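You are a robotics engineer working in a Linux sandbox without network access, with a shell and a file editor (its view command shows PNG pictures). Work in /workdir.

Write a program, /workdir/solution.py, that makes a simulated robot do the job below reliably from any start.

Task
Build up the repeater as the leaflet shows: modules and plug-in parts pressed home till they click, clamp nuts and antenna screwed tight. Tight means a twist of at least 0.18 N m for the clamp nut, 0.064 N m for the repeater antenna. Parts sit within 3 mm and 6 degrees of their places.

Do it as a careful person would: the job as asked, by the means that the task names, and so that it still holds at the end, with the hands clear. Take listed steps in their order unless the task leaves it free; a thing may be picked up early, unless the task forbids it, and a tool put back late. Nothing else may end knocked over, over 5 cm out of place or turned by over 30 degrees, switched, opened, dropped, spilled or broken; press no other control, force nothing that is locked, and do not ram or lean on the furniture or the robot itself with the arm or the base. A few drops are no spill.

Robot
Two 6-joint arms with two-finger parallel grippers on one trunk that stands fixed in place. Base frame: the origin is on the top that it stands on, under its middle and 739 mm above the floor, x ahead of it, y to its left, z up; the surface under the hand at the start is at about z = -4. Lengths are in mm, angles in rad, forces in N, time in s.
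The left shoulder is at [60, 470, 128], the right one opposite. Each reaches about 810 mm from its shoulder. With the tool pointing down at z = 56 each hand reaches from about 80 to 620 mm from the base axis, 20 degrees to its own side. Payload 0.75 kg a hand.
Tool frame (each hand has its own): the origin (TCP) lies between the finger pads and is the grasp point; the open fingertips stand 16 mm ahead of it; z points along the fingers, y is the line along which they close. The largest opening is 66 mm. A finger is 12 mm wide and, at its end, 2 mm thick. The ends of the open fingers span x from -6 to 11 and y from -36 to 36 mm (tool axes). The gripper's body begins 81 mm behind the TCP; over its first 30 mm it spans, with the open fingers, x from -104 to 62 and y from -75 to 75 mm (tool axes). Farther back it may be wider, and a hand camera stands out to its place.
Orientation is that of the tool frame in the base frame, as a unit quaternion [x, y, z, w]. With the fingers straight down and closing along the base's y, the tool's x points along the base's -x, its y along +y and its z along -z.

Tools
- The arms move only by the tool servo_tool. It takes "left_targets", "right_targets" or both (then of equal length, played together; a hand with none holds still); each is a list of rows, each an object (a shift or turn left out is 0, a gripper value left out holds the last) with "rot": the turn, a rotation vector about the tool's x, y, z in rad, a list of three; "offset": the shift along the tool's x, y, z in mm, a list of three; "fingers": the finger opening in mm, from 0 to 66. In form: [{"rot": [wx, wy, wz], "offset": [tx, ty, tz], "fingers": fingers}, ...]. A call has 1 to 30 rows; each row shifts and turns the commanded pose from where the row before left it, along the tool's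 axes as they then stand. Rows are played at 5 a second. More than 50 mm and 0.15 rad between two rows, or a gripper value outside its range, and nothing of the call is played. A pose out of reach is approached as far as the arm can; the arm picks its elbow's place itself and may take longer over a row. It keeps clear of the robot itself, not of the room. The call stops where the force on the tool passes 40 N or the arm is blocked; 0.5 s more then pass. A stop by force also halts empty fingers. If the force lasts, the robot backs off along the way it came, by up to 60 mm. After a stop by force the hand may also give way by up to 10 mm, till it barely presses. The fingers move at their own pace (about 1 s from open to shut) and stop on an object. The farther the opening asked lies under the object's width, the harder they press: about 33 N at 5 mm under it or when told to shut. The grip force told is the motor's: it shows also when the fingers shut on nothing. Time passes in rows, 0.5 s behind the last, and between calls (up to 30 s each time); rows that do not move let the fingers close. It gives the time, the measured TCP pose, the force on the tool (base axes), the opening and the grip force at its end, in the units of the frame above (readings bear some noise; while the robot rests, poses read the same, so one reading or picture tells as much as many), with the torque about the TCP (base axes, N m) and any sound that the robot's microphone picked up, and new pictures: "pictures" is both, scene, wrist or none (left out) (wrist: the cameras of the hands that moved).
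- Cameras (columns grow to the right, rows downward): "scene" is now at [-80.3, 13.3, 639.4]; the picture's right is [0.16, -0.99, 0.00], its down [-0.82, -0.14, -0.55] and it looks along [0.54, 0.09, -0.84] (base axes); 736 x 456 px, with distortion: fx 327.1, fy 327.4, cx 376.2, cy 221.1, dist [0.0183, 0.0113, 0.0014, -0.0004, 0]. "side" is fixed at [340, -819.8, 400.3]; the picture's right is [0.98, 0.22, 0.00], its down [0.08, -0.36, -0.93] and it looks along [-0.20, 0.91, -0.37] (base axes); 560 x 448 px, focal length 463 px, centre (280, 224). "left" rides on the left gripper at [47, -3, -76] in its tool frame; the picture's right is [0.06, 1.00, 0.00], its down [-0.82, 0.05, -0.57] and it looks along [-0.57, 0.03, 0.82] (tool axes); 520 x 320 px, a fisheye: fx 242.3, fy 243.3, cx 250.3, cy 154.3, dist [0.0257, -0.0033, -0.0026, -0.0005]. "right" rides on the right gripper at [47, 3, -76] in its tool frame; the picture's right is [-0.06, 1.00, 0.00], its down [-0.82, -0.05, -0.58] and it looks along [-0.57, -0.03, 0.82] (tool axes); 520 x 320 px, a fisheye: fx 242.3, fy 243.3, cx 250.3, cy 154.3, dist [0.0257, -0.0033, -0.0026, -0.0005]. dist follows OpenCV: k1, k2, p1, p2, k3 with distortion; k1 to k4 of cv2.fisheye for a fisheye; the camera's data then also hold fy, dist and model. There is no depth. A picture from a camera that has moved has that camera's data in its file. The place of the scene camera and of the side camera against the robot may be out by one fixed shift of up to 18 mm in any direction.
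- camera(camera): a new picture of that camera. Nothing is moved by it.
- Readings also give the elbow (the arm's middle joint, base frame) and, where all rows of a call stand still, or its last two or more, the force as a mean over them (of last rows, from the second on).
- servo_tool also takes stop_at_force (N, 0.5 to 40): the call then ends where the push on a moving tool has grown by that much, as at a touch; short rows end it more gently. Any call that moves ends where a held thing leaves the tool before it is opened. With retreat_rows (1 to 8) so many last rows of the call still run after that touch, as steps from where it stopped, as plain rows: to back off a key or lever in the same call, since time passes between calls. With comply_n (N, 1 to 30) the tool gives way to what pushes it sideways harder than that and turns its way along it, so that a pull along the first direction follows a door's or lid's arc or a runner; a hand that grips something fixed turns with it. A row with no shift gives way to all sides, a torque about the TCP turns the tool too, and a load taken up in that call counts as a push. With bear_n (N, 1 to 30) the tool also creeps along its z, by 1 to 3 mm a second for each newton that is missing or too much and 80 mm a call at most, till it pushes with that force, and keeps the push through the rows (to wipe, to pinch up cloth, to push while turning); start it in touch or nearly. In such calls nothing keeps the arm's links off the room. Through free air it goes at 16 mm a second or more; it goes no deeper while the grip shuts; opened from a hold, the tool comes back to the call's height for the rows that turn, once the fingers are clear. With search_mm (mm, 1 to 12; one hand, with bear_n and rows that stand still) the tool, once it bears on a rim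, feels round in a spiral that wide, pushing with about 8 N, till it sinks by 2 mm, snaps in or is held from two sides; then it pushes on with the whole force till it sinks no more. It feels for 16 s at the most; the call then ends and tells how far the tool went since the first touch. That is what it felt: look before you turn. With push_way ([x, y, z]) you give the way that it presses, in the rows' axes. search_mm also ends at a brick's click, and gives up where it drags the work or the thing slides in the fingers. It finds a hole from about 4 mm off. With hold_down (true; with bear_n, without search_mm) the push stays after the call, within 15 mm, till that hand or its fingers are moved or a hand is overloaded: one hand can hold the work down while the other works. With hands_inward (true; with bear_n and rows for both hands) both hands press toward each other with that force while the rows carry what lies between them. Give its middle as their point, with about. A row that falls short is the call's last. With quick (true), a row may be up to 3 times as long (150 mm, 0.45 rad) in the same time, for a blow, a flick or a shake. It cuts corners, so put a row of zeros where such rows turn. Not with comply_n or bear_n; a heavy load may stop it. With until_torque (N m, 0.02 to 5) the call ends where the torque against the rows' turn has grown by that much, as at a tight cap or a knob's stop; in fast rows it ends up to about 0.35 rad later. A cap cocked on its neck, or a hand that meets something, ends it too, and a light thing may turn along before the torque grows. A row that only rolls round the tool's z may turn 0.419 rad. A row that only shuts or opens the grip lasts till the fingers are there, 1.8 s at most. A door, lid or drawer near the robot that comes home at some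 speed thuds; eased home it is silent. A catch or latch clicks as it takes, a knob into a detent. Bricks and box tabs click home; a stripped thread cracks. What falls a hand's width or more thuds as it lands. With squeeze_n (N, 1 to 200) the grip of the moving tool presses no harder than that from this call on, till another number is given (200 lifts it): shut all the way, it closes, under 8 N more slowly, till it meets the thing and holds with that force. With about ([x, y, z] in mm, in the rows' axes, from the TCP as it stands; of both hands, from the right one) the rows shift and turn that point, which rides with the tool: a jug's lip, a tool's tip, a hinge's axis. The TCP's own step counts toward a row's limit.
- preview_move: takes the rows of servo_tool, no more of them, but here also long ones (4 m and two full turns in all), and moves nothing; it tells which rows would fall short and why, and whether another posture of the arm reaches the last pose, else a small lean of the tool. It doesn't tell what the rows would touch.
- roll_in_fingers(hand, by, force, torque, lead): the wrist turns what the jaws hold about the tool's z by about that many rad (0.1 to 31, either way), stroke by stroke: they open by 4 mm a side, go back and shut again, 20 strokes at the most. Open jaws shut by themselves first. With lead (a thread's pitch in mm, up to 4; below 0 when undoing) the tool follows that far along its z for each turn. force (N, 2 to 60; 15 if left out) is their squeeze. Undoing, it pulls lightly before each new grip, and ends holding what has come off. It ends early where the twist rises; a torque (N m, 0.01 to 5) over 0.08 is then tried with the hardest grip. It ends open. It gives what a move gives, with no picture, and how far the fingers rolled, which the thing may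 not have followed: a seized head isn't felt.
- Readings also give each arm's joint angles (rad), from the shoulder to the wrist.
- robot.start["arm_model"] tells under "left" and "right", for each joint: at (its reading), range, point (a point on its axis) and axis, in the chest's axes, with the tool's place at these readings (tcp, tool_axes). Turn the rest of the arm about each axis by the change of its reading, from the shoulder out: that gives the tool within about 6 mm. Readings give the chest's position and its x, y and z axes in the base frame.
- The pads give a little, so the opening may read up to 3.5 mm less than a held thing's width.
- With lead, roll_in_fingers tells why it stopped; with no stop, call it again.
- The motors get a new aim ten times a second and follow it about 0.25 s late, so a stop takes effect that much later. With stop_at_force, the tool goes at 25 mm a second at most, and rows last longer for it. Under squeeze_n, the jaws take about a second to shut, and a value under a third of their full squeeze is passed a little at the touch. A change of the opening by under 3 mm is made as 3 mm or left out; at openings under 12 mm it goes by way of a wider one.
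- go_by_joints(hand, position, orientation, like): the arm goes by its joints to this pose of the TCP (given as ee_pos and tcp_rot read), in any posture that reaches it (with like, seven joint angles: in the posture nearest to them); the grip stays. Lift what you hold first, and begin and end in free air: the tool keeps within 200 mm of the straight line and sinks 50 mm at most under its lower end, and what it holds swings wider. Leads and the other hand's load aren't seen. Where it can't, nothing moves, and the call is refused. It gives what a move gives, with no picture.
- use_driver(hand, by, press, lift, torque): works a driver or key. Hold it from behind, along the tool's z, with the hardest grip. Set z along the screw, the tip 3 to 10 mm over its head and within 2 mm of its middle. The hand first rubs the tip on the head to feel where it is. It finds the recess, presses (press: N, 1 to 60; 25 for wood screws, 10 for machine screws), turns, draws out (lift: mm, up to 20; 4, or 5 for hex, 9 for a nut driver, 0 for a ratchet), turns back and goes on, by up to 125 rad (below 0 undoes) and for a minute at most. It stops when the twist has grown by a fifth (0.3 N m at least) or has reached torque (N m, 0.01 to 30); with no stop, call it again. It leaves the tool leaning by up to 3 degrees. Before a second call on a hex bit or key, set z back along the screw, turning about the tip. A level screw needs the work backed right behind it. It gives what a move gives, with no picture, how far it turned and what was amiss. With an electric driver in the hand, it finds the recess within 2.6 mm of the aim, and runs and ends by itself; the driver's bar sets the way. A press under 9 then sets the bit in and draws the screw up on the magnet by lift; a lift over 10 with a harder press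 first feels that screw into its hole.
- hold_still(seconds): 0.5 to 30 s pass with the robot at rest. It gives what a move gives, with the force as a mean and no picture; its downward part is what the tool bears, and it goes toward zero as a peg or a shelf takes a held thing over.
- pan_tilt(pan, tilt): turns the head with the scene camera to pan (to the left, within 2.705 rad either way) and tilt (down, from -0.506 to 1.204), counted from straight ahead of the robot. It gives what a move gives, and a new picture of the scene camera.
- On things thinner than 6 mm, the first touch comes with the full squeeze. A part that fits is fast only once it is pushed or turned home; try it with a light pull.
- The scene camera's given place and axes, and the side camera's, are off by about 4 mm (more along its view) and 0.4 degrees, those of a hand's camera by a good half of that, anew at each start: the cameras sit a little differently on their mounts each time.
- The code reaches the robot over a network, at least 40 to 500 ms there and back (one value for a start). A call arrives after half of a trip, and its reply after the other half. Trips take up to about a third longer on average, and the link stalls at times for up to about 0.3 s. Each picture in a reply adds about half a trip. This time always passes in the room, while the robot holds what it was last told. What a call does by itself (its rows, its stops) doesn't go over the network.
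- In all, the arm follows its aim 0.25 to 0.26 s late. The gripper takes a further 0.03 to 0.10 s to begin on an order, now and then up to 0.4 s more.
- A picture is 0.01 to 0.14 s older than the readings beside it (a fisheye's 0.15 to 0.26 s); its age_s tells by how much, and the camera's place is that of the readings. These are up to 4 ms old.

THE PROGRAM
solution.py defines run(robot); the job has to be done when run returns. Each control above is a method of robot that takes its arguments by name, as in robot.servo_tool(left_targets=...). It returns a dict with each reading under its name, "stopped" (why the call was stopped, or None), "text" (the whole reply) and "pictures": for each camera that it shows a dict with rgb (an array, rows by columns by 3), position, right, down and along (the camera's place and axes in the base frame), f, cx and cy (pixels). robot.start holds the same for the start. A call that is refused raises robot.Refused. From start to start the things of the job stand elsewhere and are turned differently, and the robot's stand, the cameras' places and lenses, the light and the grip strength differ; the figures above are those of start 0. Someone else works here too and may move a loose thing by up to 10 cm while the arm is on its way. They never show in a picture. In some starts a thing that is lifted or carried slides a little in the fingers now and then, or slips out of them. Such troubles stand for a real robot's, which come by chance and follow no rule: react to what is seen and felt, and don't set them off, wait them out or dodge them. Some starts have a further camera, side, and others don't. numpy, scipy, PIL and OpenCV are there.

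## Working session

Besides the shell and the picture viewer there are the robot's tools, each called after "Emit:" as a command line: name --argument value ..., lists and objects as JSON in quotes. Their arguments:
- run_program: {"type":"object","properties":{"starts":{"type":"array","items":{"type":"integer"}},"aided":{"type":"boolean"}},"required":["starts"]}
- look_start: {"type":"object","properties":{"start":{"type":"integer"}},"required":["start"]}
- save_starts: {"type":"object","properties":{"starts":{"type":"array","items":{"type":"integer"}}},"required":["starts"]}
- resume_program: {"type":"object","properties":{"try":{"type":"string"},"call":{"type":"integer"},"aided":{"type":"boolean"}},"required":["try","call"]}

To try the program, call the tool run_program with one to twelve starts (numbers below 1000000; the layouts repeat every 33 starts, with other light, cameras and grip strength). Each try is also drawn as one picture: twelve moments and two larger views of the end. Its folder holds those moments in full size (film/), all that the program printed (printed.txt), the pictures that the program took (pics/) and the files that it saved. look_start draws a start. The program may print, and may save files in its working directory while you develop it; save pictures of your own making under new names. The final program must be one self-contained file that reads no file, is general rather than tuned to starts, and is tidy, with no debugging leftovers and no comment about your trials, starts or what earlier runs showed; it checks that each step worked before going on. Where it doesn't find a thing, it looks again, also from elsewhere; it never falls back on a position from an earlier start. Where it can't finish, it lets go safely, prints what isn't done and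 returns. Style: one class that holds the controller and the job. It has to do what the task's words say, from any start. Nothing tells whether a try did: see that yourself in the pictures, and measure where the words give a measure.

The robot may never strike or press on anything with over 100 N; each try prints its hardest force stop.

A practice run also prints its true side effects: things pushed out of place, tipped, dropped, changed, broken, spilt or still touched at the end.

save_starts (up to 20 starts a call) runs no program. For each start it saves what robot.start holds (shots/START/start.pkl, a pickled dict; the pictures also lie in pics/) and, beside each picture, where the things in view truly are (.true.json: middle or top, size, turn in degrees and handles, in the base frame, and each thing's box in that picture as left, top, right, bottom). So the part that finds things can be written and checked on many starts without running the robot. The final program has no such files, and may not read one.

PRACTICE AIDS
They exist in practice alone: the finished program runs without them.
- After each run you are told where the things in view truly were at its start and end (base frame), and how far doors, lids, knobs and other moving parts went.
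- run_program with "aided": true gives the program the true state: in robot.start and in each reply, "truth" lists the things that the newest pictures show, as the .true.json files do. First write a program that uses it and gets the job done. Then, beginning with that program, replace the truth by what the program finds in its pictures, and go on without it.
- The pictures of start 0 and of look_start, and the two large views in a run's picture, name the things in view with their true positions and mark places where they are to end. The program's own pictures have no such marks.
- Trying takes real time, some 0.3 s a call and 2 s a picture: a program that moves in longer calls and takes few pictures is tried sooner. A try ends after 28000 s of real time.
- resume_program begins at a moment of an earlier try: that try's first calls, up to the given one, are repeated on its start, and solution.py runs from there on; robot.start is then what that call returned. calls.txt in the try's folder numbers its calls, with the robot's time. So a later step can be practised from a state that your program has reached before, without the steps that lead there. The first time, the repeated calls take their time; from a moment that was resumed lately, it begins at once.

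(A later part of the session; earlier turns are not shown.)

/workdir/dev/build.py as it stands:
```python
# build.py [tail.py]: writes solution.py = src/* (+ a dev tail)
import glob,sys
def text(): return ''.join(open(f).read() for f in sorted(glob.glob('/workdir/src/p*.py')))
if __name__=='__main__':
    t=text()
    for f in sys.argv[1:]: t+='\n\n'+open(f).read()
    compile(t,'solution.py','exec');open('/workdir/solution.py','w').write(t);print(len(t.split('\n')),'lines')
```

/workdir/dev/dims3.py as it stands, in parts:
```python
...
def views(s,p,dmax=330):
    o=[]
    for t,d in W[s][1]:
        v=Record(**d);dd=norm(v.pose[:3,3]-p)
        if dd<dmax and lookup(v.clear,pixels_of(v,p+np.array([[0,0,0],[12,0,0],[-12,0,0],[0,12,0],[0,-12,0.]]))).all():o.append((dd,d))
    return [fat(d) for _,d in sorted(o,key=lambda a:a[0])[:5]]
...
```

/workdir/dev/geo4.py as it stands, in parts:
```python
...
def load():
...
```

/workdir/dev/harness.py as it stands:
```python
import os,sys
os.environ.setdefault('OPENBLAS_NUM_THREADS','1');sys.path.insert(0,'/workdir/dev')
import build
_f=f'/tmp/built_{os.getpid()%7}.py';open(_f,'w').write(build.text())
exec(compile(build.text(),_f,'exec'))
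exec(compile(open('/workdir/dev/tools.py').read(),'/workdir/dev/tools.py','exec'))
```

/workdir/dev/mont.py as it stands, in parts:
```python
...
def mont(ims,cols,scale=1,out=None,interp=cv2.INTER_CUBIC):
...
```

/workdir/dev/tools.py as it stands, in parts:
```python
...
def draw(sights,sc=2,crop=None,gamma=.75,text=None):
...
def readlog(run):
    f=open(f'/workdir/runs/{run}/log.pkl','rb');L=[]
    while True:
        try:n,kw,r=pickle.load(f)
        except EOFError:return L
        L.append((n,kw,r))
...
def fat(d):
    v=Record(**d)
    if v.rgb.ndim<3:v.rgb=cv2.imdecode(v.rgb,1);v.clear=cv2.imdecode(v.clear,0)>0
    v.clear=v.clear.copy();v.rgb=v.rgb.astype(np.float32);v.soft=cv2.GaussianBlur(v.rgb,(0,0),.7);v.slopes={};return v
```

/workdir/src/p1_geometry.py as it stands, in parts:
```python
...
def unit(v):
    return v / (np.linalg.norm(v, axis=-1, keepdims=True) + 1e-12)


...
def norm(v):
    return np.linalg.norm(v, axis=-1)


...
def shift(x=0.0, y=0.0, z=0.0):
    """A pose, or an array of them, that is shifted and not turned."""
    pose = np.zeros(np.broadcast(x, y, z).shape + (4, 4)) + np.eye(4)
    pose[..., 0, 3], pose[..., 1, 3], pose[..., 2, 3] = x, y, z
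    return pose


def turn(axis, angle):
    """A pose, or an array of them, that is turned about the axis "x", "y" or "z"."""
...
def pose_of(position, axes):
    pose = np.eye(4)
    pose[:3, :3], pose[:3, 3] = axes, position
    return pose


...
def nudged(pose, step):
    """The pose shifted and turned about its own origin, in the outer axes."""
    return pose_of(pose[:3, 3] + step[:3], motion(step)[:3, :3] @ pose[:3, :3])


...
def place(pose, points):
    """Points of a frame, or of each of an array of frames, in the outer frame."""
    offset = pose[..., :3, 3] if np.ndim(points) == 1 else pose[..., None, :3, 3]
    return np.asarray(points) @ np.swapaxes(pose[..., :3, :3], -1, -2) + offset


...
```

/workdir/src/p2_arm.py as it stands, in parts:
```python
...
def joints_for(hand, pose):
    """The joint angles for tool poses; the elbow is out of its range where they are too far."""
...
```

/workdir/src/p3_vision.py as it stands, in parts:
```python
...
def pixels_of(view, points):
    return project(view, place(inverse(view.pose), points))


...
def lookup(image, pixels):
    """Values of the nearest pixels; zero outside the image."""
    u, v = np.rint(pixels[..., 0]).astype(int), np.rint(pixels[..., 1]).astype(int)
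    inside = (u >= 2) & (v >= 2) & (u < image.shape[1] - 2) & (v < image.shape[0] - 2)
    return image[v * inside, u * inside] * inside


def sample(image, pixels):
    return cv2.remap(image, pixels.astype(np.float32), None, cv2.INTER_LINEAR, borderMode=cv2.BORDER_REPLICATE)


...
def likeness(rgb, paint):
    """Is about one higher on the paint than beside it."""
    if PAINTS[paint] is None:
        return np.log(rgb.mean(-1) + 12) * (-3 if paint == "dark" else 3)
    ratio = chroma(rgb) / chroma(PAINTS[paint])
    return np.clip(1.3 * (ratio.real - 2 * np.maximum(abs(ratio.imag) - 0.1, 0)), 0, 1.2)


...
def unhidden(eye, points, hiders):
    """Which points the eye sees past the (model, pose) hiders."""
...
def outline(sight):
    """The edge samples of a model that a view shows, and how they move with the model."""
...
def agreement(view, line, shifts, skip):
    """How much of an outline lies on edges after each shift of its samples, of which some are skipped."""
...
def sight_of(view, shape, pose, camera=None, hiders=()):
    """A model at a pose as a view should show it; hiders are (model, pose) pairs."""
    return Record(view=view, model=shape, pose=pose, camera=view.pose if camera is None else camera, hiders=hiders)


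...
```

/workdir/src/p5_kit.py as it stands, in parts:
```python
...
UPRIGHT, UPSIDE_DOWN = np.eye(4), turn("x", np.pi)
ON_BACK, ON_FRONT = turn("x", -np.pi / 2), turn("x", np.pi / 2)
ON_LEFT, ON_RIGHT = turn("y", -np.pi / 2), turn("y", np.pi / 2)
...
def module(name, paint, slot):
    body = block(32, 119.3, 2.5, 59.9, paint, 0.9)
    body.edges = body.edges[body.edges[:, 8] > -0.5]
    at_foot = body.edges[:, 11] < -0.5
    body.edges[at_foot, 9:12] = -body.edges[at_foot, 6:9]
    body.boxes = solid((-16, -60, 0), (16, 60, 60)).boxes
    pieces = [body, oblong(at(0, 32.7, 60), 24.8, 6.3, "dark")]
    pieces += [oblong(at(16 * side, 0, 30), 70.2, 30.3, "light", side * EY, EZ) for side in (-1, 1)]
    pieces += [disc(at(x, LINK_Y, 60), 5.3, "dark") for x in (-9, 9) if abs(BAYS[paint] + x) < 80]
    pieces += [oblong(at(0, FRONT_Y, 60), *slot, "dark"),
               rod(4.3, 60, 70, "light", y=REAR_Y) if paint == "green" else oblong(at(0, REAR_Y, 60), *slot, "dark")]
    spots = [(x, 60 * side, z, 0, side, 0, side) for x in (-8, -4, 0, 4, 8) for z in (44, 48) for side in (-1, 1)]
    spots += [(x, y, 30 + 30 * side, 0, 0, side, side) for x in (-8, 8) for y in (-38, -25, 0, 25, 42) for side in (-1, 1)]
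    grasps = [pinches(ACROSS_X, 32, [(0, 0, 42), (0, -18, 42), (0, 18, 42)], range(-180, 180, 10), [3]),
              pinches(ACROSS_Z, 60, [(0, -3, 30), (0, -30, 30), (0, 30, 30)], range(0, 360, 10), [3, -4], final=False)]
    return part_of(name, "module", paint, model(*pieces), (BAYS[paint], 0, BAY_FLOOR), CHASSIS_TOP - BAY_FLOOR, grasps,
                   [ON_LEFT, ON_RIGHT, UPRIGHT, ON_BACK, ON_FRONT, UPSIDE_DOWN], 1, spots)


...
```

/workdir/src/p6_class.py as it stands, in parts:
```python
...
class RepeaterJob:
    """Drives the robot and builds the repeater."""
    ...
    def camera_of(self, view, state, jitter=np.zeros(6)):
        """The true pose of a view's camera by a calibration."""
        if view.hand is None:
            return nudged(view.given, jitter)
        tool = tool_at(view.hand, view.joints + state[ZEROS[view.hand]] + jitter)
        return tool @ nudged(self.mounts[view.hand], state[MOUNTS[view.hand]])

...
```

View /workdir/v/a.png

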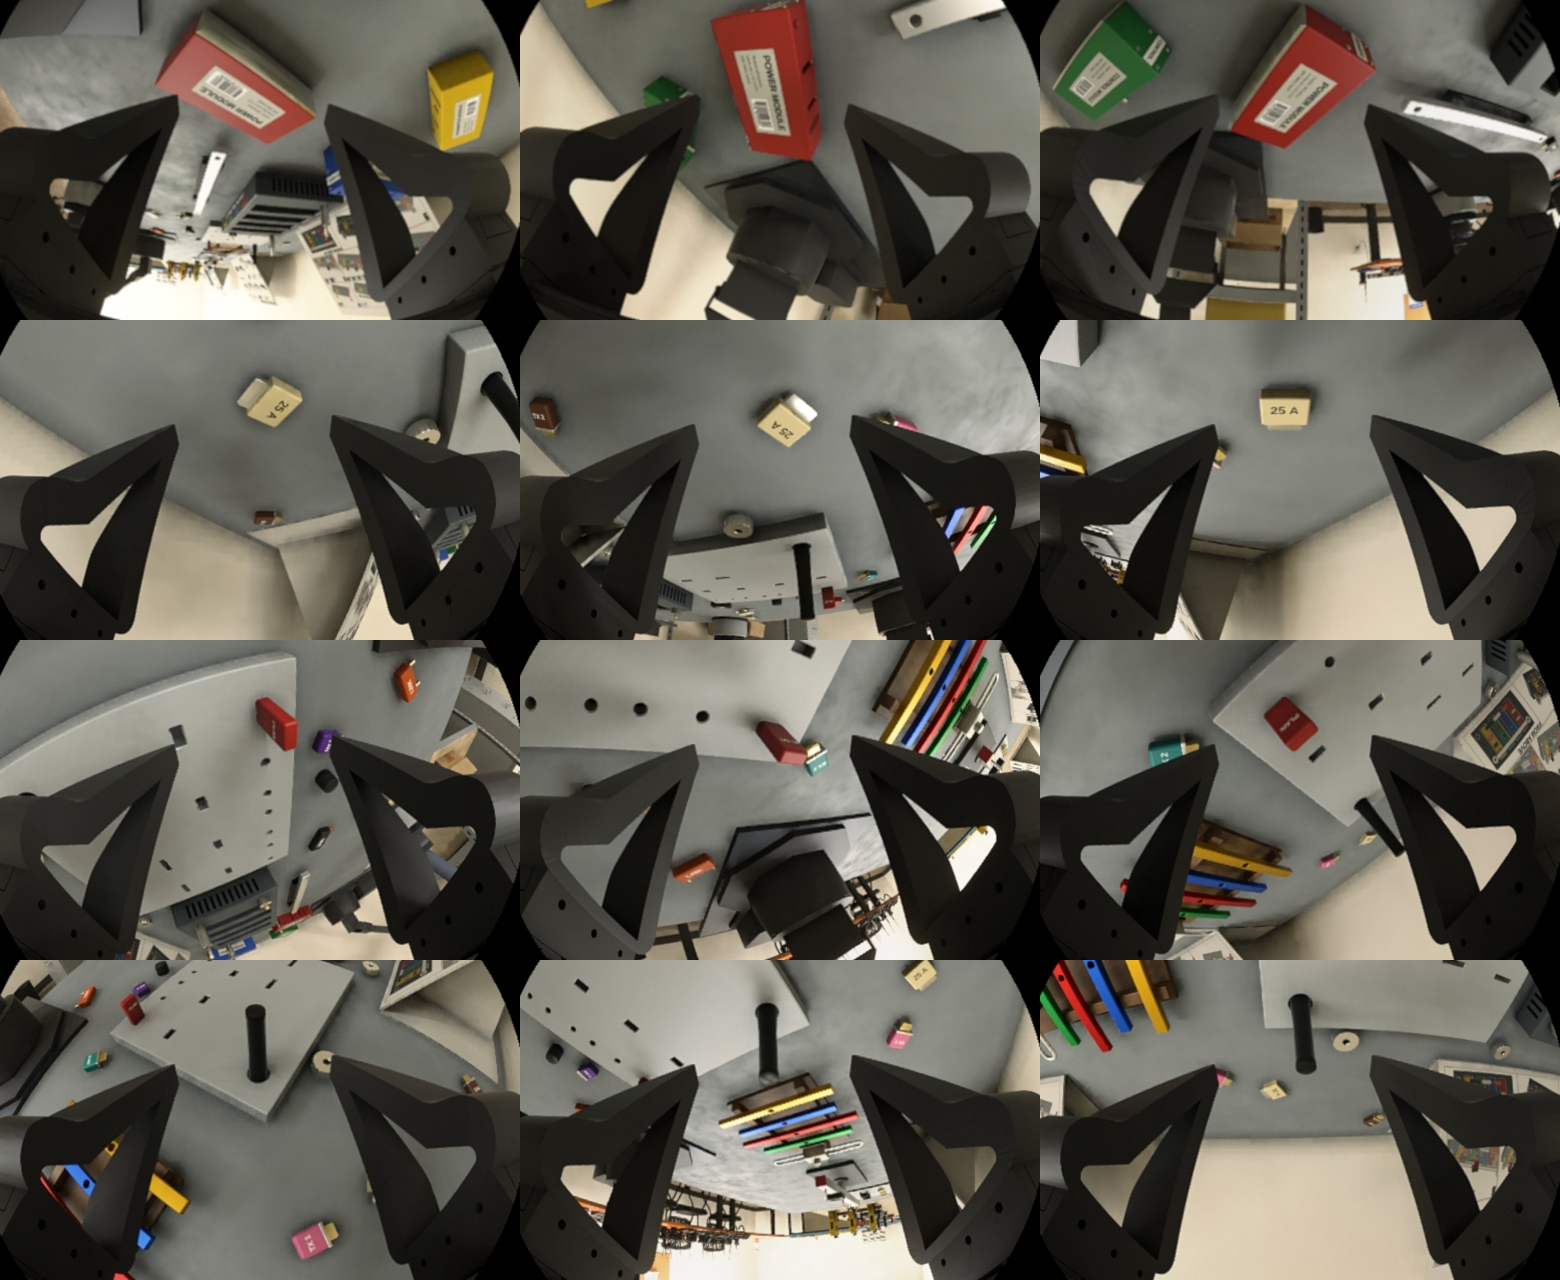

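```bash
cd /workdir && cat > src/p5b_find.py <<'E'


def glance(view, shape, pose, reach, hiders):
    """Slides a model over its support by up to the reach; gives the best agreement and its pose."""
    line = outline(sight_of(view, shape, pose, hiders=hiders))
    if len(line.pixels) < 8:
        return 0.0, pose
    pitch = 2.0 * norm(pose[:3, 3] - view.pose[:3, 3]) / view.focal[0]
    steps = np.arange(-int(reach / pitch), int(reach / pitch) + 1) * pitch
    slides = np.stack(np.meshgrid(steps, steps, 0), -1).reshape(-1, 3)
    skip = 1 + len(line.pixels) // 90
    scores = agreement(view, line, np.tensordot(slides @ view.pose[:3, :3], line.flow[::skip, :, :3], (1, 2)), skip)
    return scores.max() / (line.weights.sum() + 3), shift(*slides[scores.argmax()]) @ pose


def markings(views, part, pose, hiders):
    """How well the painted and bare spots bear out a part's front and its top, each from -1 to 1."""
    points, normals = place(pose, part.spots[:, :3]), part.spots[:, 3:6] @ pose[:3, :3].T
    votes, counts = np.zeros(2), np.ones(2)
    for view in views:
        pixels, eye = pixels_of(view, points), view.pose[:3, 3]
        seen = (dot(unit(eye - points), normals) > 0.2) & lookup(view.clear, pixels) & unhidden(eye, points, hiders)
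        painted = np.clip(4 * likeness(sample(view.rgb, pixels[None])[0], part.paint) - 2.6, -1, 1)
        votes += (seen * painted * part.spots[:, 6]) @ abs(part.spots[:, 4:6])
        counts += seen @ abs(part.spots[:, 4:6])
    return votes / counts


def refit(views, part, pose, spread, hiders=(), tries=2):
    """The part's pose near a guess; the spread is that of shifts of its middle and turns about it."""
    middle, back = pose @ shift(*part.middle), shift(*-part.middle)
    result = fit(lambda x: [sight_of(view, part.model, nudged(middle, x) @ back, hiders=hiders) for view in views],
                 spread, tries)
    result.pose = nudged(middle, result.x) @ back
    return result


def recognise(views, part, foot, reach, hiders=()):
    """The likeliest way for the part to rest near a point of its support."""
    poses = [shift(*foot) @ turn("z", yaw) @ rest for rest in part.rests
             for yaw in np.arange(0, 359 / (len(part.twins) if rest[2, 2] > 0.9 else 1), 12 if part.size.max() < 50 else 8) * DEG]
    guesses = sorted((glance(views[-1], part.model, pose, reach, hiders) for pose in poses), key=lambda g: -g[0])
    results = []
    for _, guess in guesses[:4]:
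        results.append(refit(views, part, guess, [3, 3, 0.7, 0.01, 0.01, 0.1], hiders, 0))
    best = max(results, key=lambda result: result.share)
    best.sure = True
    if len(part.spots):
        flips = [best.pose @ shift(0, 0, 30) @ flip @ shift(0, 0, -30) for flip in (np.eye(4), *(turn(a, np.pi) for a in "xyz"))]
        pose = max(flips, key=lambda flip: markings(views, part, flip, hiders).sum())
        best = refit(views, part, pose, [2, 2, 0.7, 0.01, 0.01, 0.03], hiders, 0)
        best.sure = markings(views, part, best.pose, hiders).min() > 0.4
    return best
E
cat > dev/t2.py <<'E'
from harness import *
ST=pickle.load(open('/workdir/dev/states.pkl','rb'));ims=[]
NM={'orange link plug':'orange link','teal channel crystal':'teal crystal','blade fuse':'rear fuse'}
K={p.name:p for p in kit()}
for s in (9,0,8,3):
    st,db,mo,V,tr=pickle.load(open(f'/workdir/runs/007_start{s}/views.pkl','rb'));st=ST[s].copy();st[26]+=2
    j=RepeaterJob(Record(start=None));j.state,j.mounts=st,mo
    for tag,d in V:
        p=K.get(NM.get(tag,tag))
        if p is None or p.kind in('antenna','key'):continue
        v=fat(d);v.pose=j.camera_of(v,st);t=[t for t in tr if t['name']==tag][0]
        t0=time.time();r=recognise([v],p,at(*t['centre'][:2],st[26]+12*(p.kind=='bar')),16)
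        print(s,tag,f'{r.share:.2f}',r.sure,markings([v],p,r.pose,()) if len(p.spots) else '',place(r.pose,p.middle)-t['centre'],r.pose[:3,1],r.pose[:3,2],f'{time.time()-t0:.2f}s')
        if r.share<.75:ims.append(draw([sight_of(v,p.model,r.pose)],2,380,text=f'{s} {r.share:.2f}'))
mont(ims[:16],4,1,'/workdir/v/a.png')
E
python dev/t2.py > /tmp/o.txt; wc -l /tmp/o.txt; grep -E "^(9|8)" /tmp/o.txt | cut -c1-150
```

```text
122 /tmp/o.txt
9 power module 0.90 False [0.   0.91] [-3.24 -2.93 -1.83] [-0.87  0.49  0.01] [-0.49 -0.87 -0.  ] 0.37s
9 power module 0.89 False [0.   0.91] [-2.67 -2.8  -1.12] [-0.87  0.49  0.  ] [-0.49 -0.87  0.  ] 0.37s
9 power module 0.92 True [0.91 0.88] [-3.3  -2.57 -1.25] [-0.87  0.49  0.01] [-0.49 -0.87 -0.  ] 0.37s
9 receiver module 0.67 False [0.   0.83] [-4.16 -3.77 -1.88] [-0.99  0.15 -0.  ] [-0.  0.  1.] 0.34s
9 receiver module 0.68 False [0.36 0.12] [-3.52 -3.89 -2.01] [-0.99  0.14  0.  ] [ 0.    0.01 -1.  ] 0.37s
9 receiver module 0.85 False [0.   0.41] [-3.71 -3.47 -1.96] [ 0.99 -0.15 -0.  ] [ 0.   -0.01  1.  ] 0.36s
9 receiver module 0.91 True [0.91 0.9 ] [-3.4  -4.26 -1.55] [ 0.99 -0.15 -0.  ] [ 0. -0.  1.] 0.33s
9 control module 0.81 False [0.   0.91] [-2.35 -3.16 -1.12] [ 0.46 -0.89  0.  ] [-0.89 -0.46 -0.  ] 0.39s
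9 control module 0.66 True [0.82 0.91] [-2.42 -2.94 -1.52] [ 0.46 -0.89 -0.01] [-0.89 -0.46 -0.01] 0.40s
9 control module 0.85 False [0.   0.91] [-2.19 -2.14 -1.49] [-0.46  0.89  0.  ] [-0.89 -0.46 -0.01] 0.40s
9 control module 0.86 False [0.   0.91] [-2.45 -3.36 -1.21] [-0.46  0.89  0.  ] [-0.89 -0.46 -0.01] 0.39s
9 transmitter module 0.72 False [0.   0.91] [-2.94 -4.48 -1.55] [-0.78  0.63  0.  ] [-0.63 -0.78 -0.  ] 0.36s
9 transmitter module 0.93 True [0.91 0.91] [-2.88 -3.75 -1.66] [-0.78  0.63  0.  ] [-0.63 -0.78 -0.  ] 0.36s
9 transmitter module 0.93 False [0.   0.91] [-2.95 -4.07 -1.45] [-0.78  0.62  0.01] [-0.62 -0.78  0.  ] 0.37s
9 transmitter module 0.92 True [0.89 0.91] [-3.04 -4.52 -1.55] [-0.78  0.63  0.  ] [-0.63 -0.78  0.  ] 0.38s
9 clamp bar 0.72 True  [-2.71 15.32 -1.82] [-1.    0.07 -0.  ] [-0. -0.  1.] 0.04s
9 clamp bar 0.97 True  [-4.41 -7.05 -2.25] [-1.    0.08 -0.  ] [-0. -0.  1.] 0.04s
9 clamp bar 0.95 True  [-4.06 -4.16 -1.62] [-1.    0.07 -0.  ] [-0. -0.  1.] 0.04s
9 orange link plug 0.93 True  [-6.27 -1.17 -1.96] [ 0.   -0.01 -1.  ] [ 0.8  0.6 -0. ] 0.07s
9 orange link plug 0.92 True  [-6.97 -0.23 -2.31] [ 0. -0. -1.] [ 0.8  0.6 -0. ] 0.07s
9 orange link plug 0.79 True  [-8.05 -1.45 -2.14] [ 0.  0. -1.] [0.8 0.6 0. ] 0.07s
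9 teal channel crystal 0.81 True  [-8.17 -2.65 -0.85] [-0.  0. -1.] [-0.73 -0.69 -0.  ] 0.07s
9 teal channel crystal 0.78 True  [-8.56 -3.84 -1.61] [ 0.  0. -1.] [-0.73 -0.69 -0.  ] 0.07s
9 teal channel crystal 0.59 True  [-9.46 -2.79 -1.16] [-0.  0. -1.] [-0.73 -0.68  0.  ] 0.07s
9 blade fuse 0.80 True  [-7.79 -4.7  -2.02] [ 0. -0. -1.] [-0.43  0.9  -0.  ] 0.06s
9 blade fuse 0.79 True  [-7.81 -4.78 -1.4 ] [ 0. -0. -1.] [-0.4   0.92 -0.  ] 0.06s
9 blade fuse 0.65 True  [-8.04 -5.02 -1.14] [-0.  0. -1.] [-0.4   0.92  0.  ] 0.07s
9 squelch knob 0.88 True  [-6.41 -2.83 -2.51] [ 0.01  1.   -0.  ] [-0.  0.  1.] 0.05s
9 squelch knob 0.87 True  [-5.92 -1.89 -2.82] [-0.2   0.98 -0.  ] [-0.  0.  1.] 0.05s
9 squelch knob 0.90 True  [-7.05 -1.78 -2.98] [0. 1. 0.] [ 0. -0.  1.] 0.05s
8 power module 0.93 False [0.   0.91] [-7.5   6.41  1.06] [0.98 0.18 0.01] [-0.01 -0.    1.  ] 0.37s
8 power module 0.79 True [0.42 0.41] [-7.3   5.95  1.34] [0.98 0.18 0.01] [ 0.01  0.   -1.  ] 0.35s
8 power module 0.88 False [0.   0.91] [-7.42  6.62  1.46] [0.98 0.18 0.01] [-0.01 -0.01  1.  ] 0.36s
8 power module 0.93 True [0.89 0.91] [-7.11  6.67  0.95] [0.98 0.18 0.01] [-0.01 -0.    1.  ] 0.35s
8 receiver module 0.97 False [0.   0.83] [-2.76  0.5  -0.45] [ 0.99 -0.17  0.  ] [-0.17 -0.99 -0.01] 0.37s
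8 receiver module 0.95 True [0.82 0.57] [-3.43  0.17 -0.51] [-0.99  0.17 -0.  ] [-0.17 -0.99  0.  ] 0.39s
8 receiver module 0.87 False [0.   0.91] [-3.73  0.77 -1.05] [-0.99  0.17 -0.01] [-0.17 -0.99 -0.  ] 0.37s
8 receiver module 0.85 True [0.91 0.75] [-4.79 -0.07 -0.58] [-0.99  0.17 -0.01] [-0.17 -0.99 -0.01] 0.34s
8 control module 0.82 False [0.   0.91] [-10.64   4.42   0.03] [0.79 0.62 0.01] [-0.62  0.79 -0.01] 0.40s
8 control module 0.79 False [0. 0.] [-10.6    3.77   1.32] [0.79 0.62 0.  ] [-0.62  0.79 -0.  ] 0.40s
8 control module 0.90 False [0.   0.55] [-9.24  3.59  1.16] [0.79 0.62 0.01] [-0.62  0.79  0.  ] 0.40s
8 transmitter module 0.98 False [0.   0.91] [-5.32  6.99  1.37] [-0.98 -0.18 -0.  ] [ 0.18 -0.98 -0.01] 0.37s
8 transmitter module 0.92 True [0.91 0.89] [-5.01  6.44  1.68] [-0.98 -0.18 -0.01] [ 0.18 -0.98 -0.  ] 0.38s
8 transmitter module 0.88 True [0.9  0.91] [-4.87  6.8   0.78] [-0.98 -0.18 -0.01] [ 0.18 -0.98  0.  ] 0.37s
8 transmitter module 0.76 True [0.91 0.88] [-5.19  6.09  0.76] [-0.98 -0.18 -0.  ] [ 0.18 -0.98 -0.  ] 0.36s
8 clamp bar 0.92 True  [-1.22  3.79 -0.28] [-1.   -0.04 -0.  ] [-0. -0.  1.] 0.04s
8 clamp bar 0.49 True  [2.21 5.8  0.07] [-1.  0.  0.] [ 0. -0.  1.] 0.04s
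8 clamp bar 0.43 True  [-7.6   2.96  0.22] [-1.    0.01 -0.  ] [-0.  0.  1.] 0.04s
8 orange link plug 0.91 True  [ 3.99  9.98 -0.41] [-0. -0. -1.] [ 0.8  0.6 -0. ] 0.08s
8 orange link plug 0.87 True  [ 3.31 12.06 -0.24] [-0. -0. -1.] [ 0.8   0.61 -0.  ] 0.07s
8 orange link plug 0.68 True  [ 5.48 -3.27 -1.26] [ 0.  0. -1.] [0.82 0.57 0.  ] 0.09s
8 teal channel crystal 0.84 True  [-1.38  1.48  1.05] [-0.  0. -1.] [ 0.03 -1.   -0.  ] 0.07s
8 teal channel crystal 0.59 True  [0.02 1.98 0.59] [-0.  0. -1.] [ 0.03 -1.   -0.  ] 0.08s
8 teal channel crystal 0.84 True  [-0.97  2.74  0.62] [-0.  0. -1.] [ 0.02 -1.   -0.  ] 0.08s
8 blade fuse 0.73 True  [0.68 0.4  0.77] [-0.  0. -1.] [ 0.13 -0.99 -0.  ] 0.06s
8 blade fuse 0.74 True  [1.36 3.06 0.98] [-0. -0. -1.] [ 0.12 -0.99 -0.  ] 0.06s
8 blade fuse 0.83 True  [0.26 4.44 0.69] [-0.   -0.01 -1.  ] [ 0.12 -0.99  0.01] 0.06s
8 squelch knob 0.91 True  [ 2.42  5.13 -0.88] [-0.01  1.    0.  ] [ 0. -0.  1.] 0.05s
8 squelch knob 0.89 True  [ 0.64  5.5  -1.  ] [-0.22  0.98  0.  ] [ 0. -0.  1.] 0.05s
8 squelch knob 0.91 True  [ 1.5   4.28 -0.81] [-0.2   0.98 -0.  ] [0. 0. 1.] 0.05s
```

```bash
cd /workdir && python - <<'E'
import sys;sys.path.insert(0,'dev')
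from harness import *
ims=[]
for s,tag,ks in ((9,'receiver module',(1,2)),(8,'power module',(1,)),(8,'control module',(1,)),(8,'clamp bar',(1,2)),(9,'clamp bar',(0,)),(8,'orange link plug',(2,))):
    st,db,mo,V,tr=pickle.load(open(f'runs/007_start{s}/views.pkl','rb'))
    W=[v for t,v in V if t==tag]
    ims+=[W[k]['rgb'][...,::-1] for k in ks]
mont(ims,3,1,'v/a.png')
E
```

```text
(no output)
```

View /workdir/v/a.png

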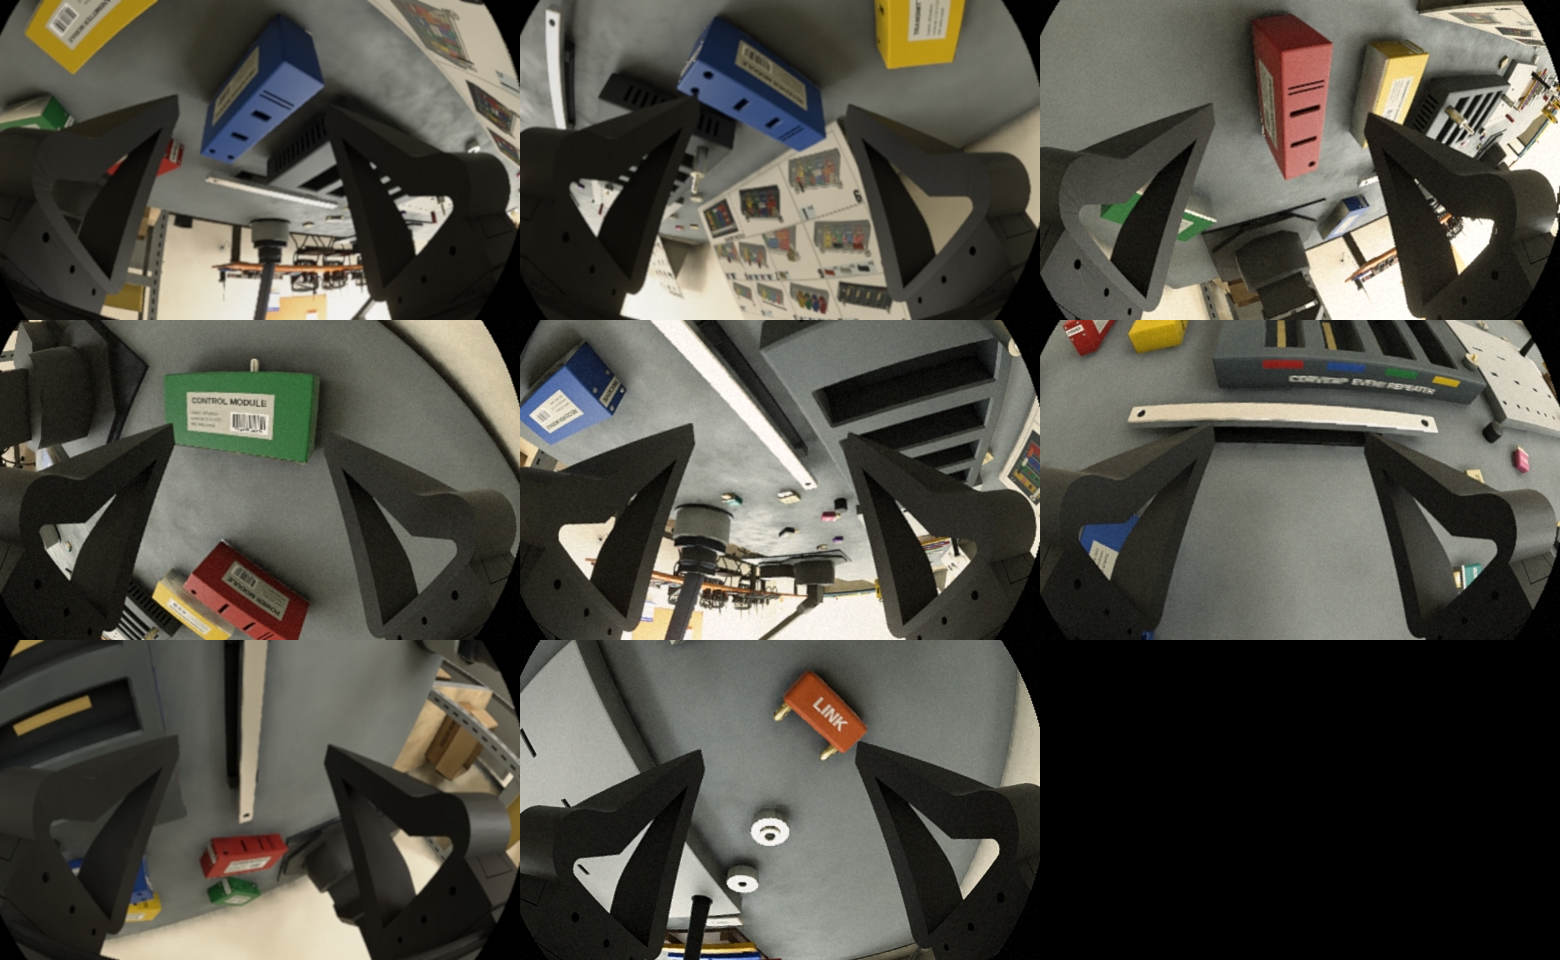

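```bash
cd /workdir && python - <<'E'
import sys;sys.path.insert(0,'dev')
from harness import *
for s in (9,0,8,3):
    L=readlog(f'007_start{s}')
    for i,(n,kw,r) in enumerate(L):
        for h in HANDS:
            if h+'_ee_pos' not in r: continue
            q=joints_for(h,pose_of(r[h+'_ee_pos'],Rotation.from_quat(r[h+'_tcp_rot']).as_matrix()))
            a=np.delete(r[h+'_joint angles'],2)*JOINT_SIGNS[h]
            if i==0:print(q,r[h+'_joint angles'])
            if abs(q-a).max()>.02:print(s,i,h,q,a,list(r['pictures']))
E
```

```text
[-0.93  0.38  1.09 -0.    1.69 -0.92] [0.929, 0.382, 0.0, 1.084, 0.002, 1.691, 0.92]
[0.69 0.04 1.56 0.   1.56 0.69] [0.691, 0.04, 0.0, 1.559, 0.0, 1.559, 0.686]
9 75 left [-1.07  1.03  0.2   0.06  1.92  2.03] [-1.07  1.02  0.23  0.06  1.91  2.02] []
[-0.46  0.1   1.47  0.    1.58 -0.45] [0.457, 0.101, 0.0, 1.473, 0.0, 1.583, 0.454]
[0.97 0.63 0.66 0.   1.87 0.96] [0.967, 0.63, 0.0, 0.665, 0.002, 1.866, 0.963]
[-0.88  0.11  1.29  0.    1.75 -0.87] [0.874, 0.112, 0.0, 1.295, 0.0, 1.749, 0.869]
[ 0.92  0.39  0.95 -0.    1.82  0.92] [0.922, 0.393, 0.0, 0.944, 0.002, 1.822, 0.916]
8 94 right [ 1.24  1.22  0.2   0.19  2.12 -2.52] [ 1.24  1.19  0.25  0.18  2.09 -2.52] ['right']
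[-0.96  0.63  0.6   0.    1.94 -0.96] [0.962, 0.623, 0.0, 0.604, 0.0, 1.934, 0.955]
[0.72 0.18 1.38 0.   1.59 0.72] [0.726, 0.182, 0.0, 1.382, 0.002, 1.595, 0.723]
3 75 left [-1.02  1.01  0.24 -0.04  1.88  2.11] [-1.02  0.99  0.29 -0.04  1.85  2.11] []
3 77 left [-1.02  1.02  0.23 -0.04  1.89  2.11] [-1.02  0.99  0.29 -0.04  1.85  2.11] []
3 78 left [-1.02  1.02  0.29 -0.04  1.84  2.11] [-1.02  1.    0.32 -0.04  1.82  2.11] []
```

```bash
cd /workdir && python - <<'E'
import re
p='src/p5b_find.py';t=open(p).read()
t=t[:t.index('def recognise')]+'''def recognise(views, part, foot, reach, hiders=()):
    """The likeliest way for the part to rest near a point of its support."""
    flips = [np.eye(4)]
    if len(part.spots):
        flips += [shift(0, 0, 30) @ turn(axis, np.pi) @ shift(0, 0, -30) for axis in "xyz"]
    poses = []
    for rest in part.rests[::2] if len(part.spots) else part.rests:
        turns = 2 if len(part.spots) else len(part.twins) if rest[2, 2] > 0.9 else 1
        poses += list(shift(*foot) @ turn("z", np.arange(0, 6.28 / turns, min(0.27, 10 / part.size.max()))) @ rest)
    guesses = sorted((glance(views[-1], part.model, pose, reach, hiders) for pose in poses), key=lambda g: -g[0])
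    best = max((refit(views, part, pose, RESTING, hiders, 0) for _, pose in guesses[:4]), key=lambda r: r.share)
    best.sure = True
    if len(part.spots):
        results = [refit(views, part, best.pose @ flip, RESTING, hiders, 0) for flip in flips]
        best = max(results, key=lambda r: r.share + 0.15 * markings(views, part, r.pose, hiders).sum())
        best.sure = markings(views, part, best.pose, hiders).min() > 0.45
    return best
'''
t=t.replace('4 * likeness(sample(view.rgb, pixels[None])[0], part.paint) - 2.6','6 * likeness(sample(view.rgb, pixels[None])[0], part.paint) - 2.7')
t=t.replace('''

def glance''','''

RESTING = np.array([3, 3, 0.7, 0.01, 0.01, 0.08])


def glance''')
open(p,'w').write(t)
p='src/p5_kit.py';t=open(p).read()
t=t.replace('[ON_LEFT, ON_RIGHT, UPRIGHT, ON_BACK, ON_FRONT, UPSIDE_DOWN]','[ON_LEFT, ON_RIGHT, UPRIGHT, UPSIDE_DOWN, ON_BACK, ON_FRONT]')
open(p,'w').write(t)
E
python dev/t2.py > /tmp/o.txt; grep -E "module|bar" /tmp/o.txt | sed 's/  */ /g' | awk '{printf "%s %s %s %s ",$1,$2,$4,$5; s=$0; n=split(s,a,"["); print "["a[2] "["a[n-1] "["a[n]}' | cut -c1-90 | grep -E "True|bar"
```

```text
9 power 0.92 True [0.91 0.88] [-0.87 0.49 0.01] [-0.49 -0.87 -0. ] 0.20s
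9 receiver 0.85 True [0.91 0.67] [ 0.99 -0.14 0. ] [-0. -0. 1.] 0.20s
9 receiver 0.91 True [0.91 0.91] [ 0.99 -0.15 0. ] [-0. 0. 1.] 0.18s
9 transmitter 0.93 True [0.91 0.91] [-0.78 0.63 0. ] [-0.63 -0.78 -0. ] 0.19s
9 transmitter 0.92 True [0.88 0.91] [-0.78 0.63 0. ] [-0.63 -0.78 0. ] 0.19s
9 clamp 0.96 True [-3.99 -2.89 -1.8 ] [-1. 0.07 -0. ] [-0. -0. 1.] 0.08s
9 clamp 0.97 True [-4.26 -6.44 -2.09] [-1. 0.08 -0. ] [-0. -0. 1.] 0.08s
9 clamp 0.95 True [-3.82 -4.21 -1.82] [-1. 0.07 -0. ] [-0. 0. 1.] 0.09s
0 power 0.89 True [0.62 0.75] [ 0.97 -0.26 0.01] [0.26 0.97 0. ] 0.19s
0 power 0.92 True [0.91 0.91] [ 0.96 -0.26 -0. ] [ 0.26 0.96 -0. ] 0.20s
0 receiver 0.77 True [0.54 0.65] [1. 0.05 0. ] [-0.05 1. 0. ] 0.19s
0 receiver 0.92 True [0.91 0.91] [ 1. 0.04 -0. ] [-0.04 1. -0.01] 0.19s
0 control 0.90 True [0.91 0.91] [ 0.91 0.41 -0.01] [-0.41 0.91 -0. ] 0.21s
0 transmitter 0.95 True [0.91 0.75] [-0.29 -0.96 0. ] [ 0.96 -0.29 0. ] 0.19s
0 clamp 0.86 True [-1.42 2.37 -1.13] [-1. -0.09 -0. ] [-0. -0. 1.] 0.08s
0 clamp 0.97 True [-1.67 2.57 -0.9 ] [-1. -0.09 -0. ] [-0. 0. 1.] 0.08s
0 clamp 0.96 True [-2.42 1.16 -1.2 ] [-1. -0.09 -0. ] [-0. 0. 1.] 0.09s
8 power 0.94 True [0.89 0.91] [0.98 0.18 0.01] [-0.01 -0. 1. ] 0.19s
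8 receiver 0.95 True [0.91 0.83] [-0.99 0.17 0. ] [-0.17 -0.99 -0. ] 0.19s
8 receiver 0.85 True [0.91 0.75] [-0.99 0.17 -0.01] [-0.17 -0.99 -0.01] 0.18s
8 transmitter 0.92 True [0.91 0.89] [-0.98 -0.18 -0.01] [ 0.18 -0.98 -0. ] 0.20s
8 transmitter 0.88 True [0.89 0.91] [-0.98 -0.18 -0.01] [ 0.18 -0.98 0. ] 0.20s
8 transmitter 0.76 True [0.91 0.86] [-0.98 -0.18 -0. ] [ 0.18 -0.98 -0. ] 0.19s
8 clamp 0.92 True [-1.13 3.82 -0.16] [-1. -0.04 -0. ] [-0. -0. 1.] 0.09s
8 clamp 0.96 True [-2.05 4.78 -0.14] [-1. -0.04 -0. ] [-0. -0. 1.] 0.08s
8 clamp 0.96 True [-1.86 3.89 -0.32] [-1. -0.04 -0. ] [-0. 0. 1.] 0.09s
3 power 0.92 True [0.91 0.91] [-0.97 0.24 0. ] [-0.24 -0.97 -0. ] 0.21s
3 transmitter 0.93 True [0.91 0.86] [ 0.86 0.52 -0. ] [-0.52 0.86 0. ] 0.19s
3 clamp 0.97 True [-2.79 1.78 -0.26] [-0.99 0.14 -0. ] [-0. 0.01 1. ] 0.08s
3 clamp 0.97 True [-2.41 3.54 0.12] [-0.99 0.15 -0. ] [0. 0. 1.] 0.08s
3 clamp 0.97 True [-4.44 1.42 -0.09] [-0.99 0.15 -0. ] [-0. 0. 1.] 0.08s
```

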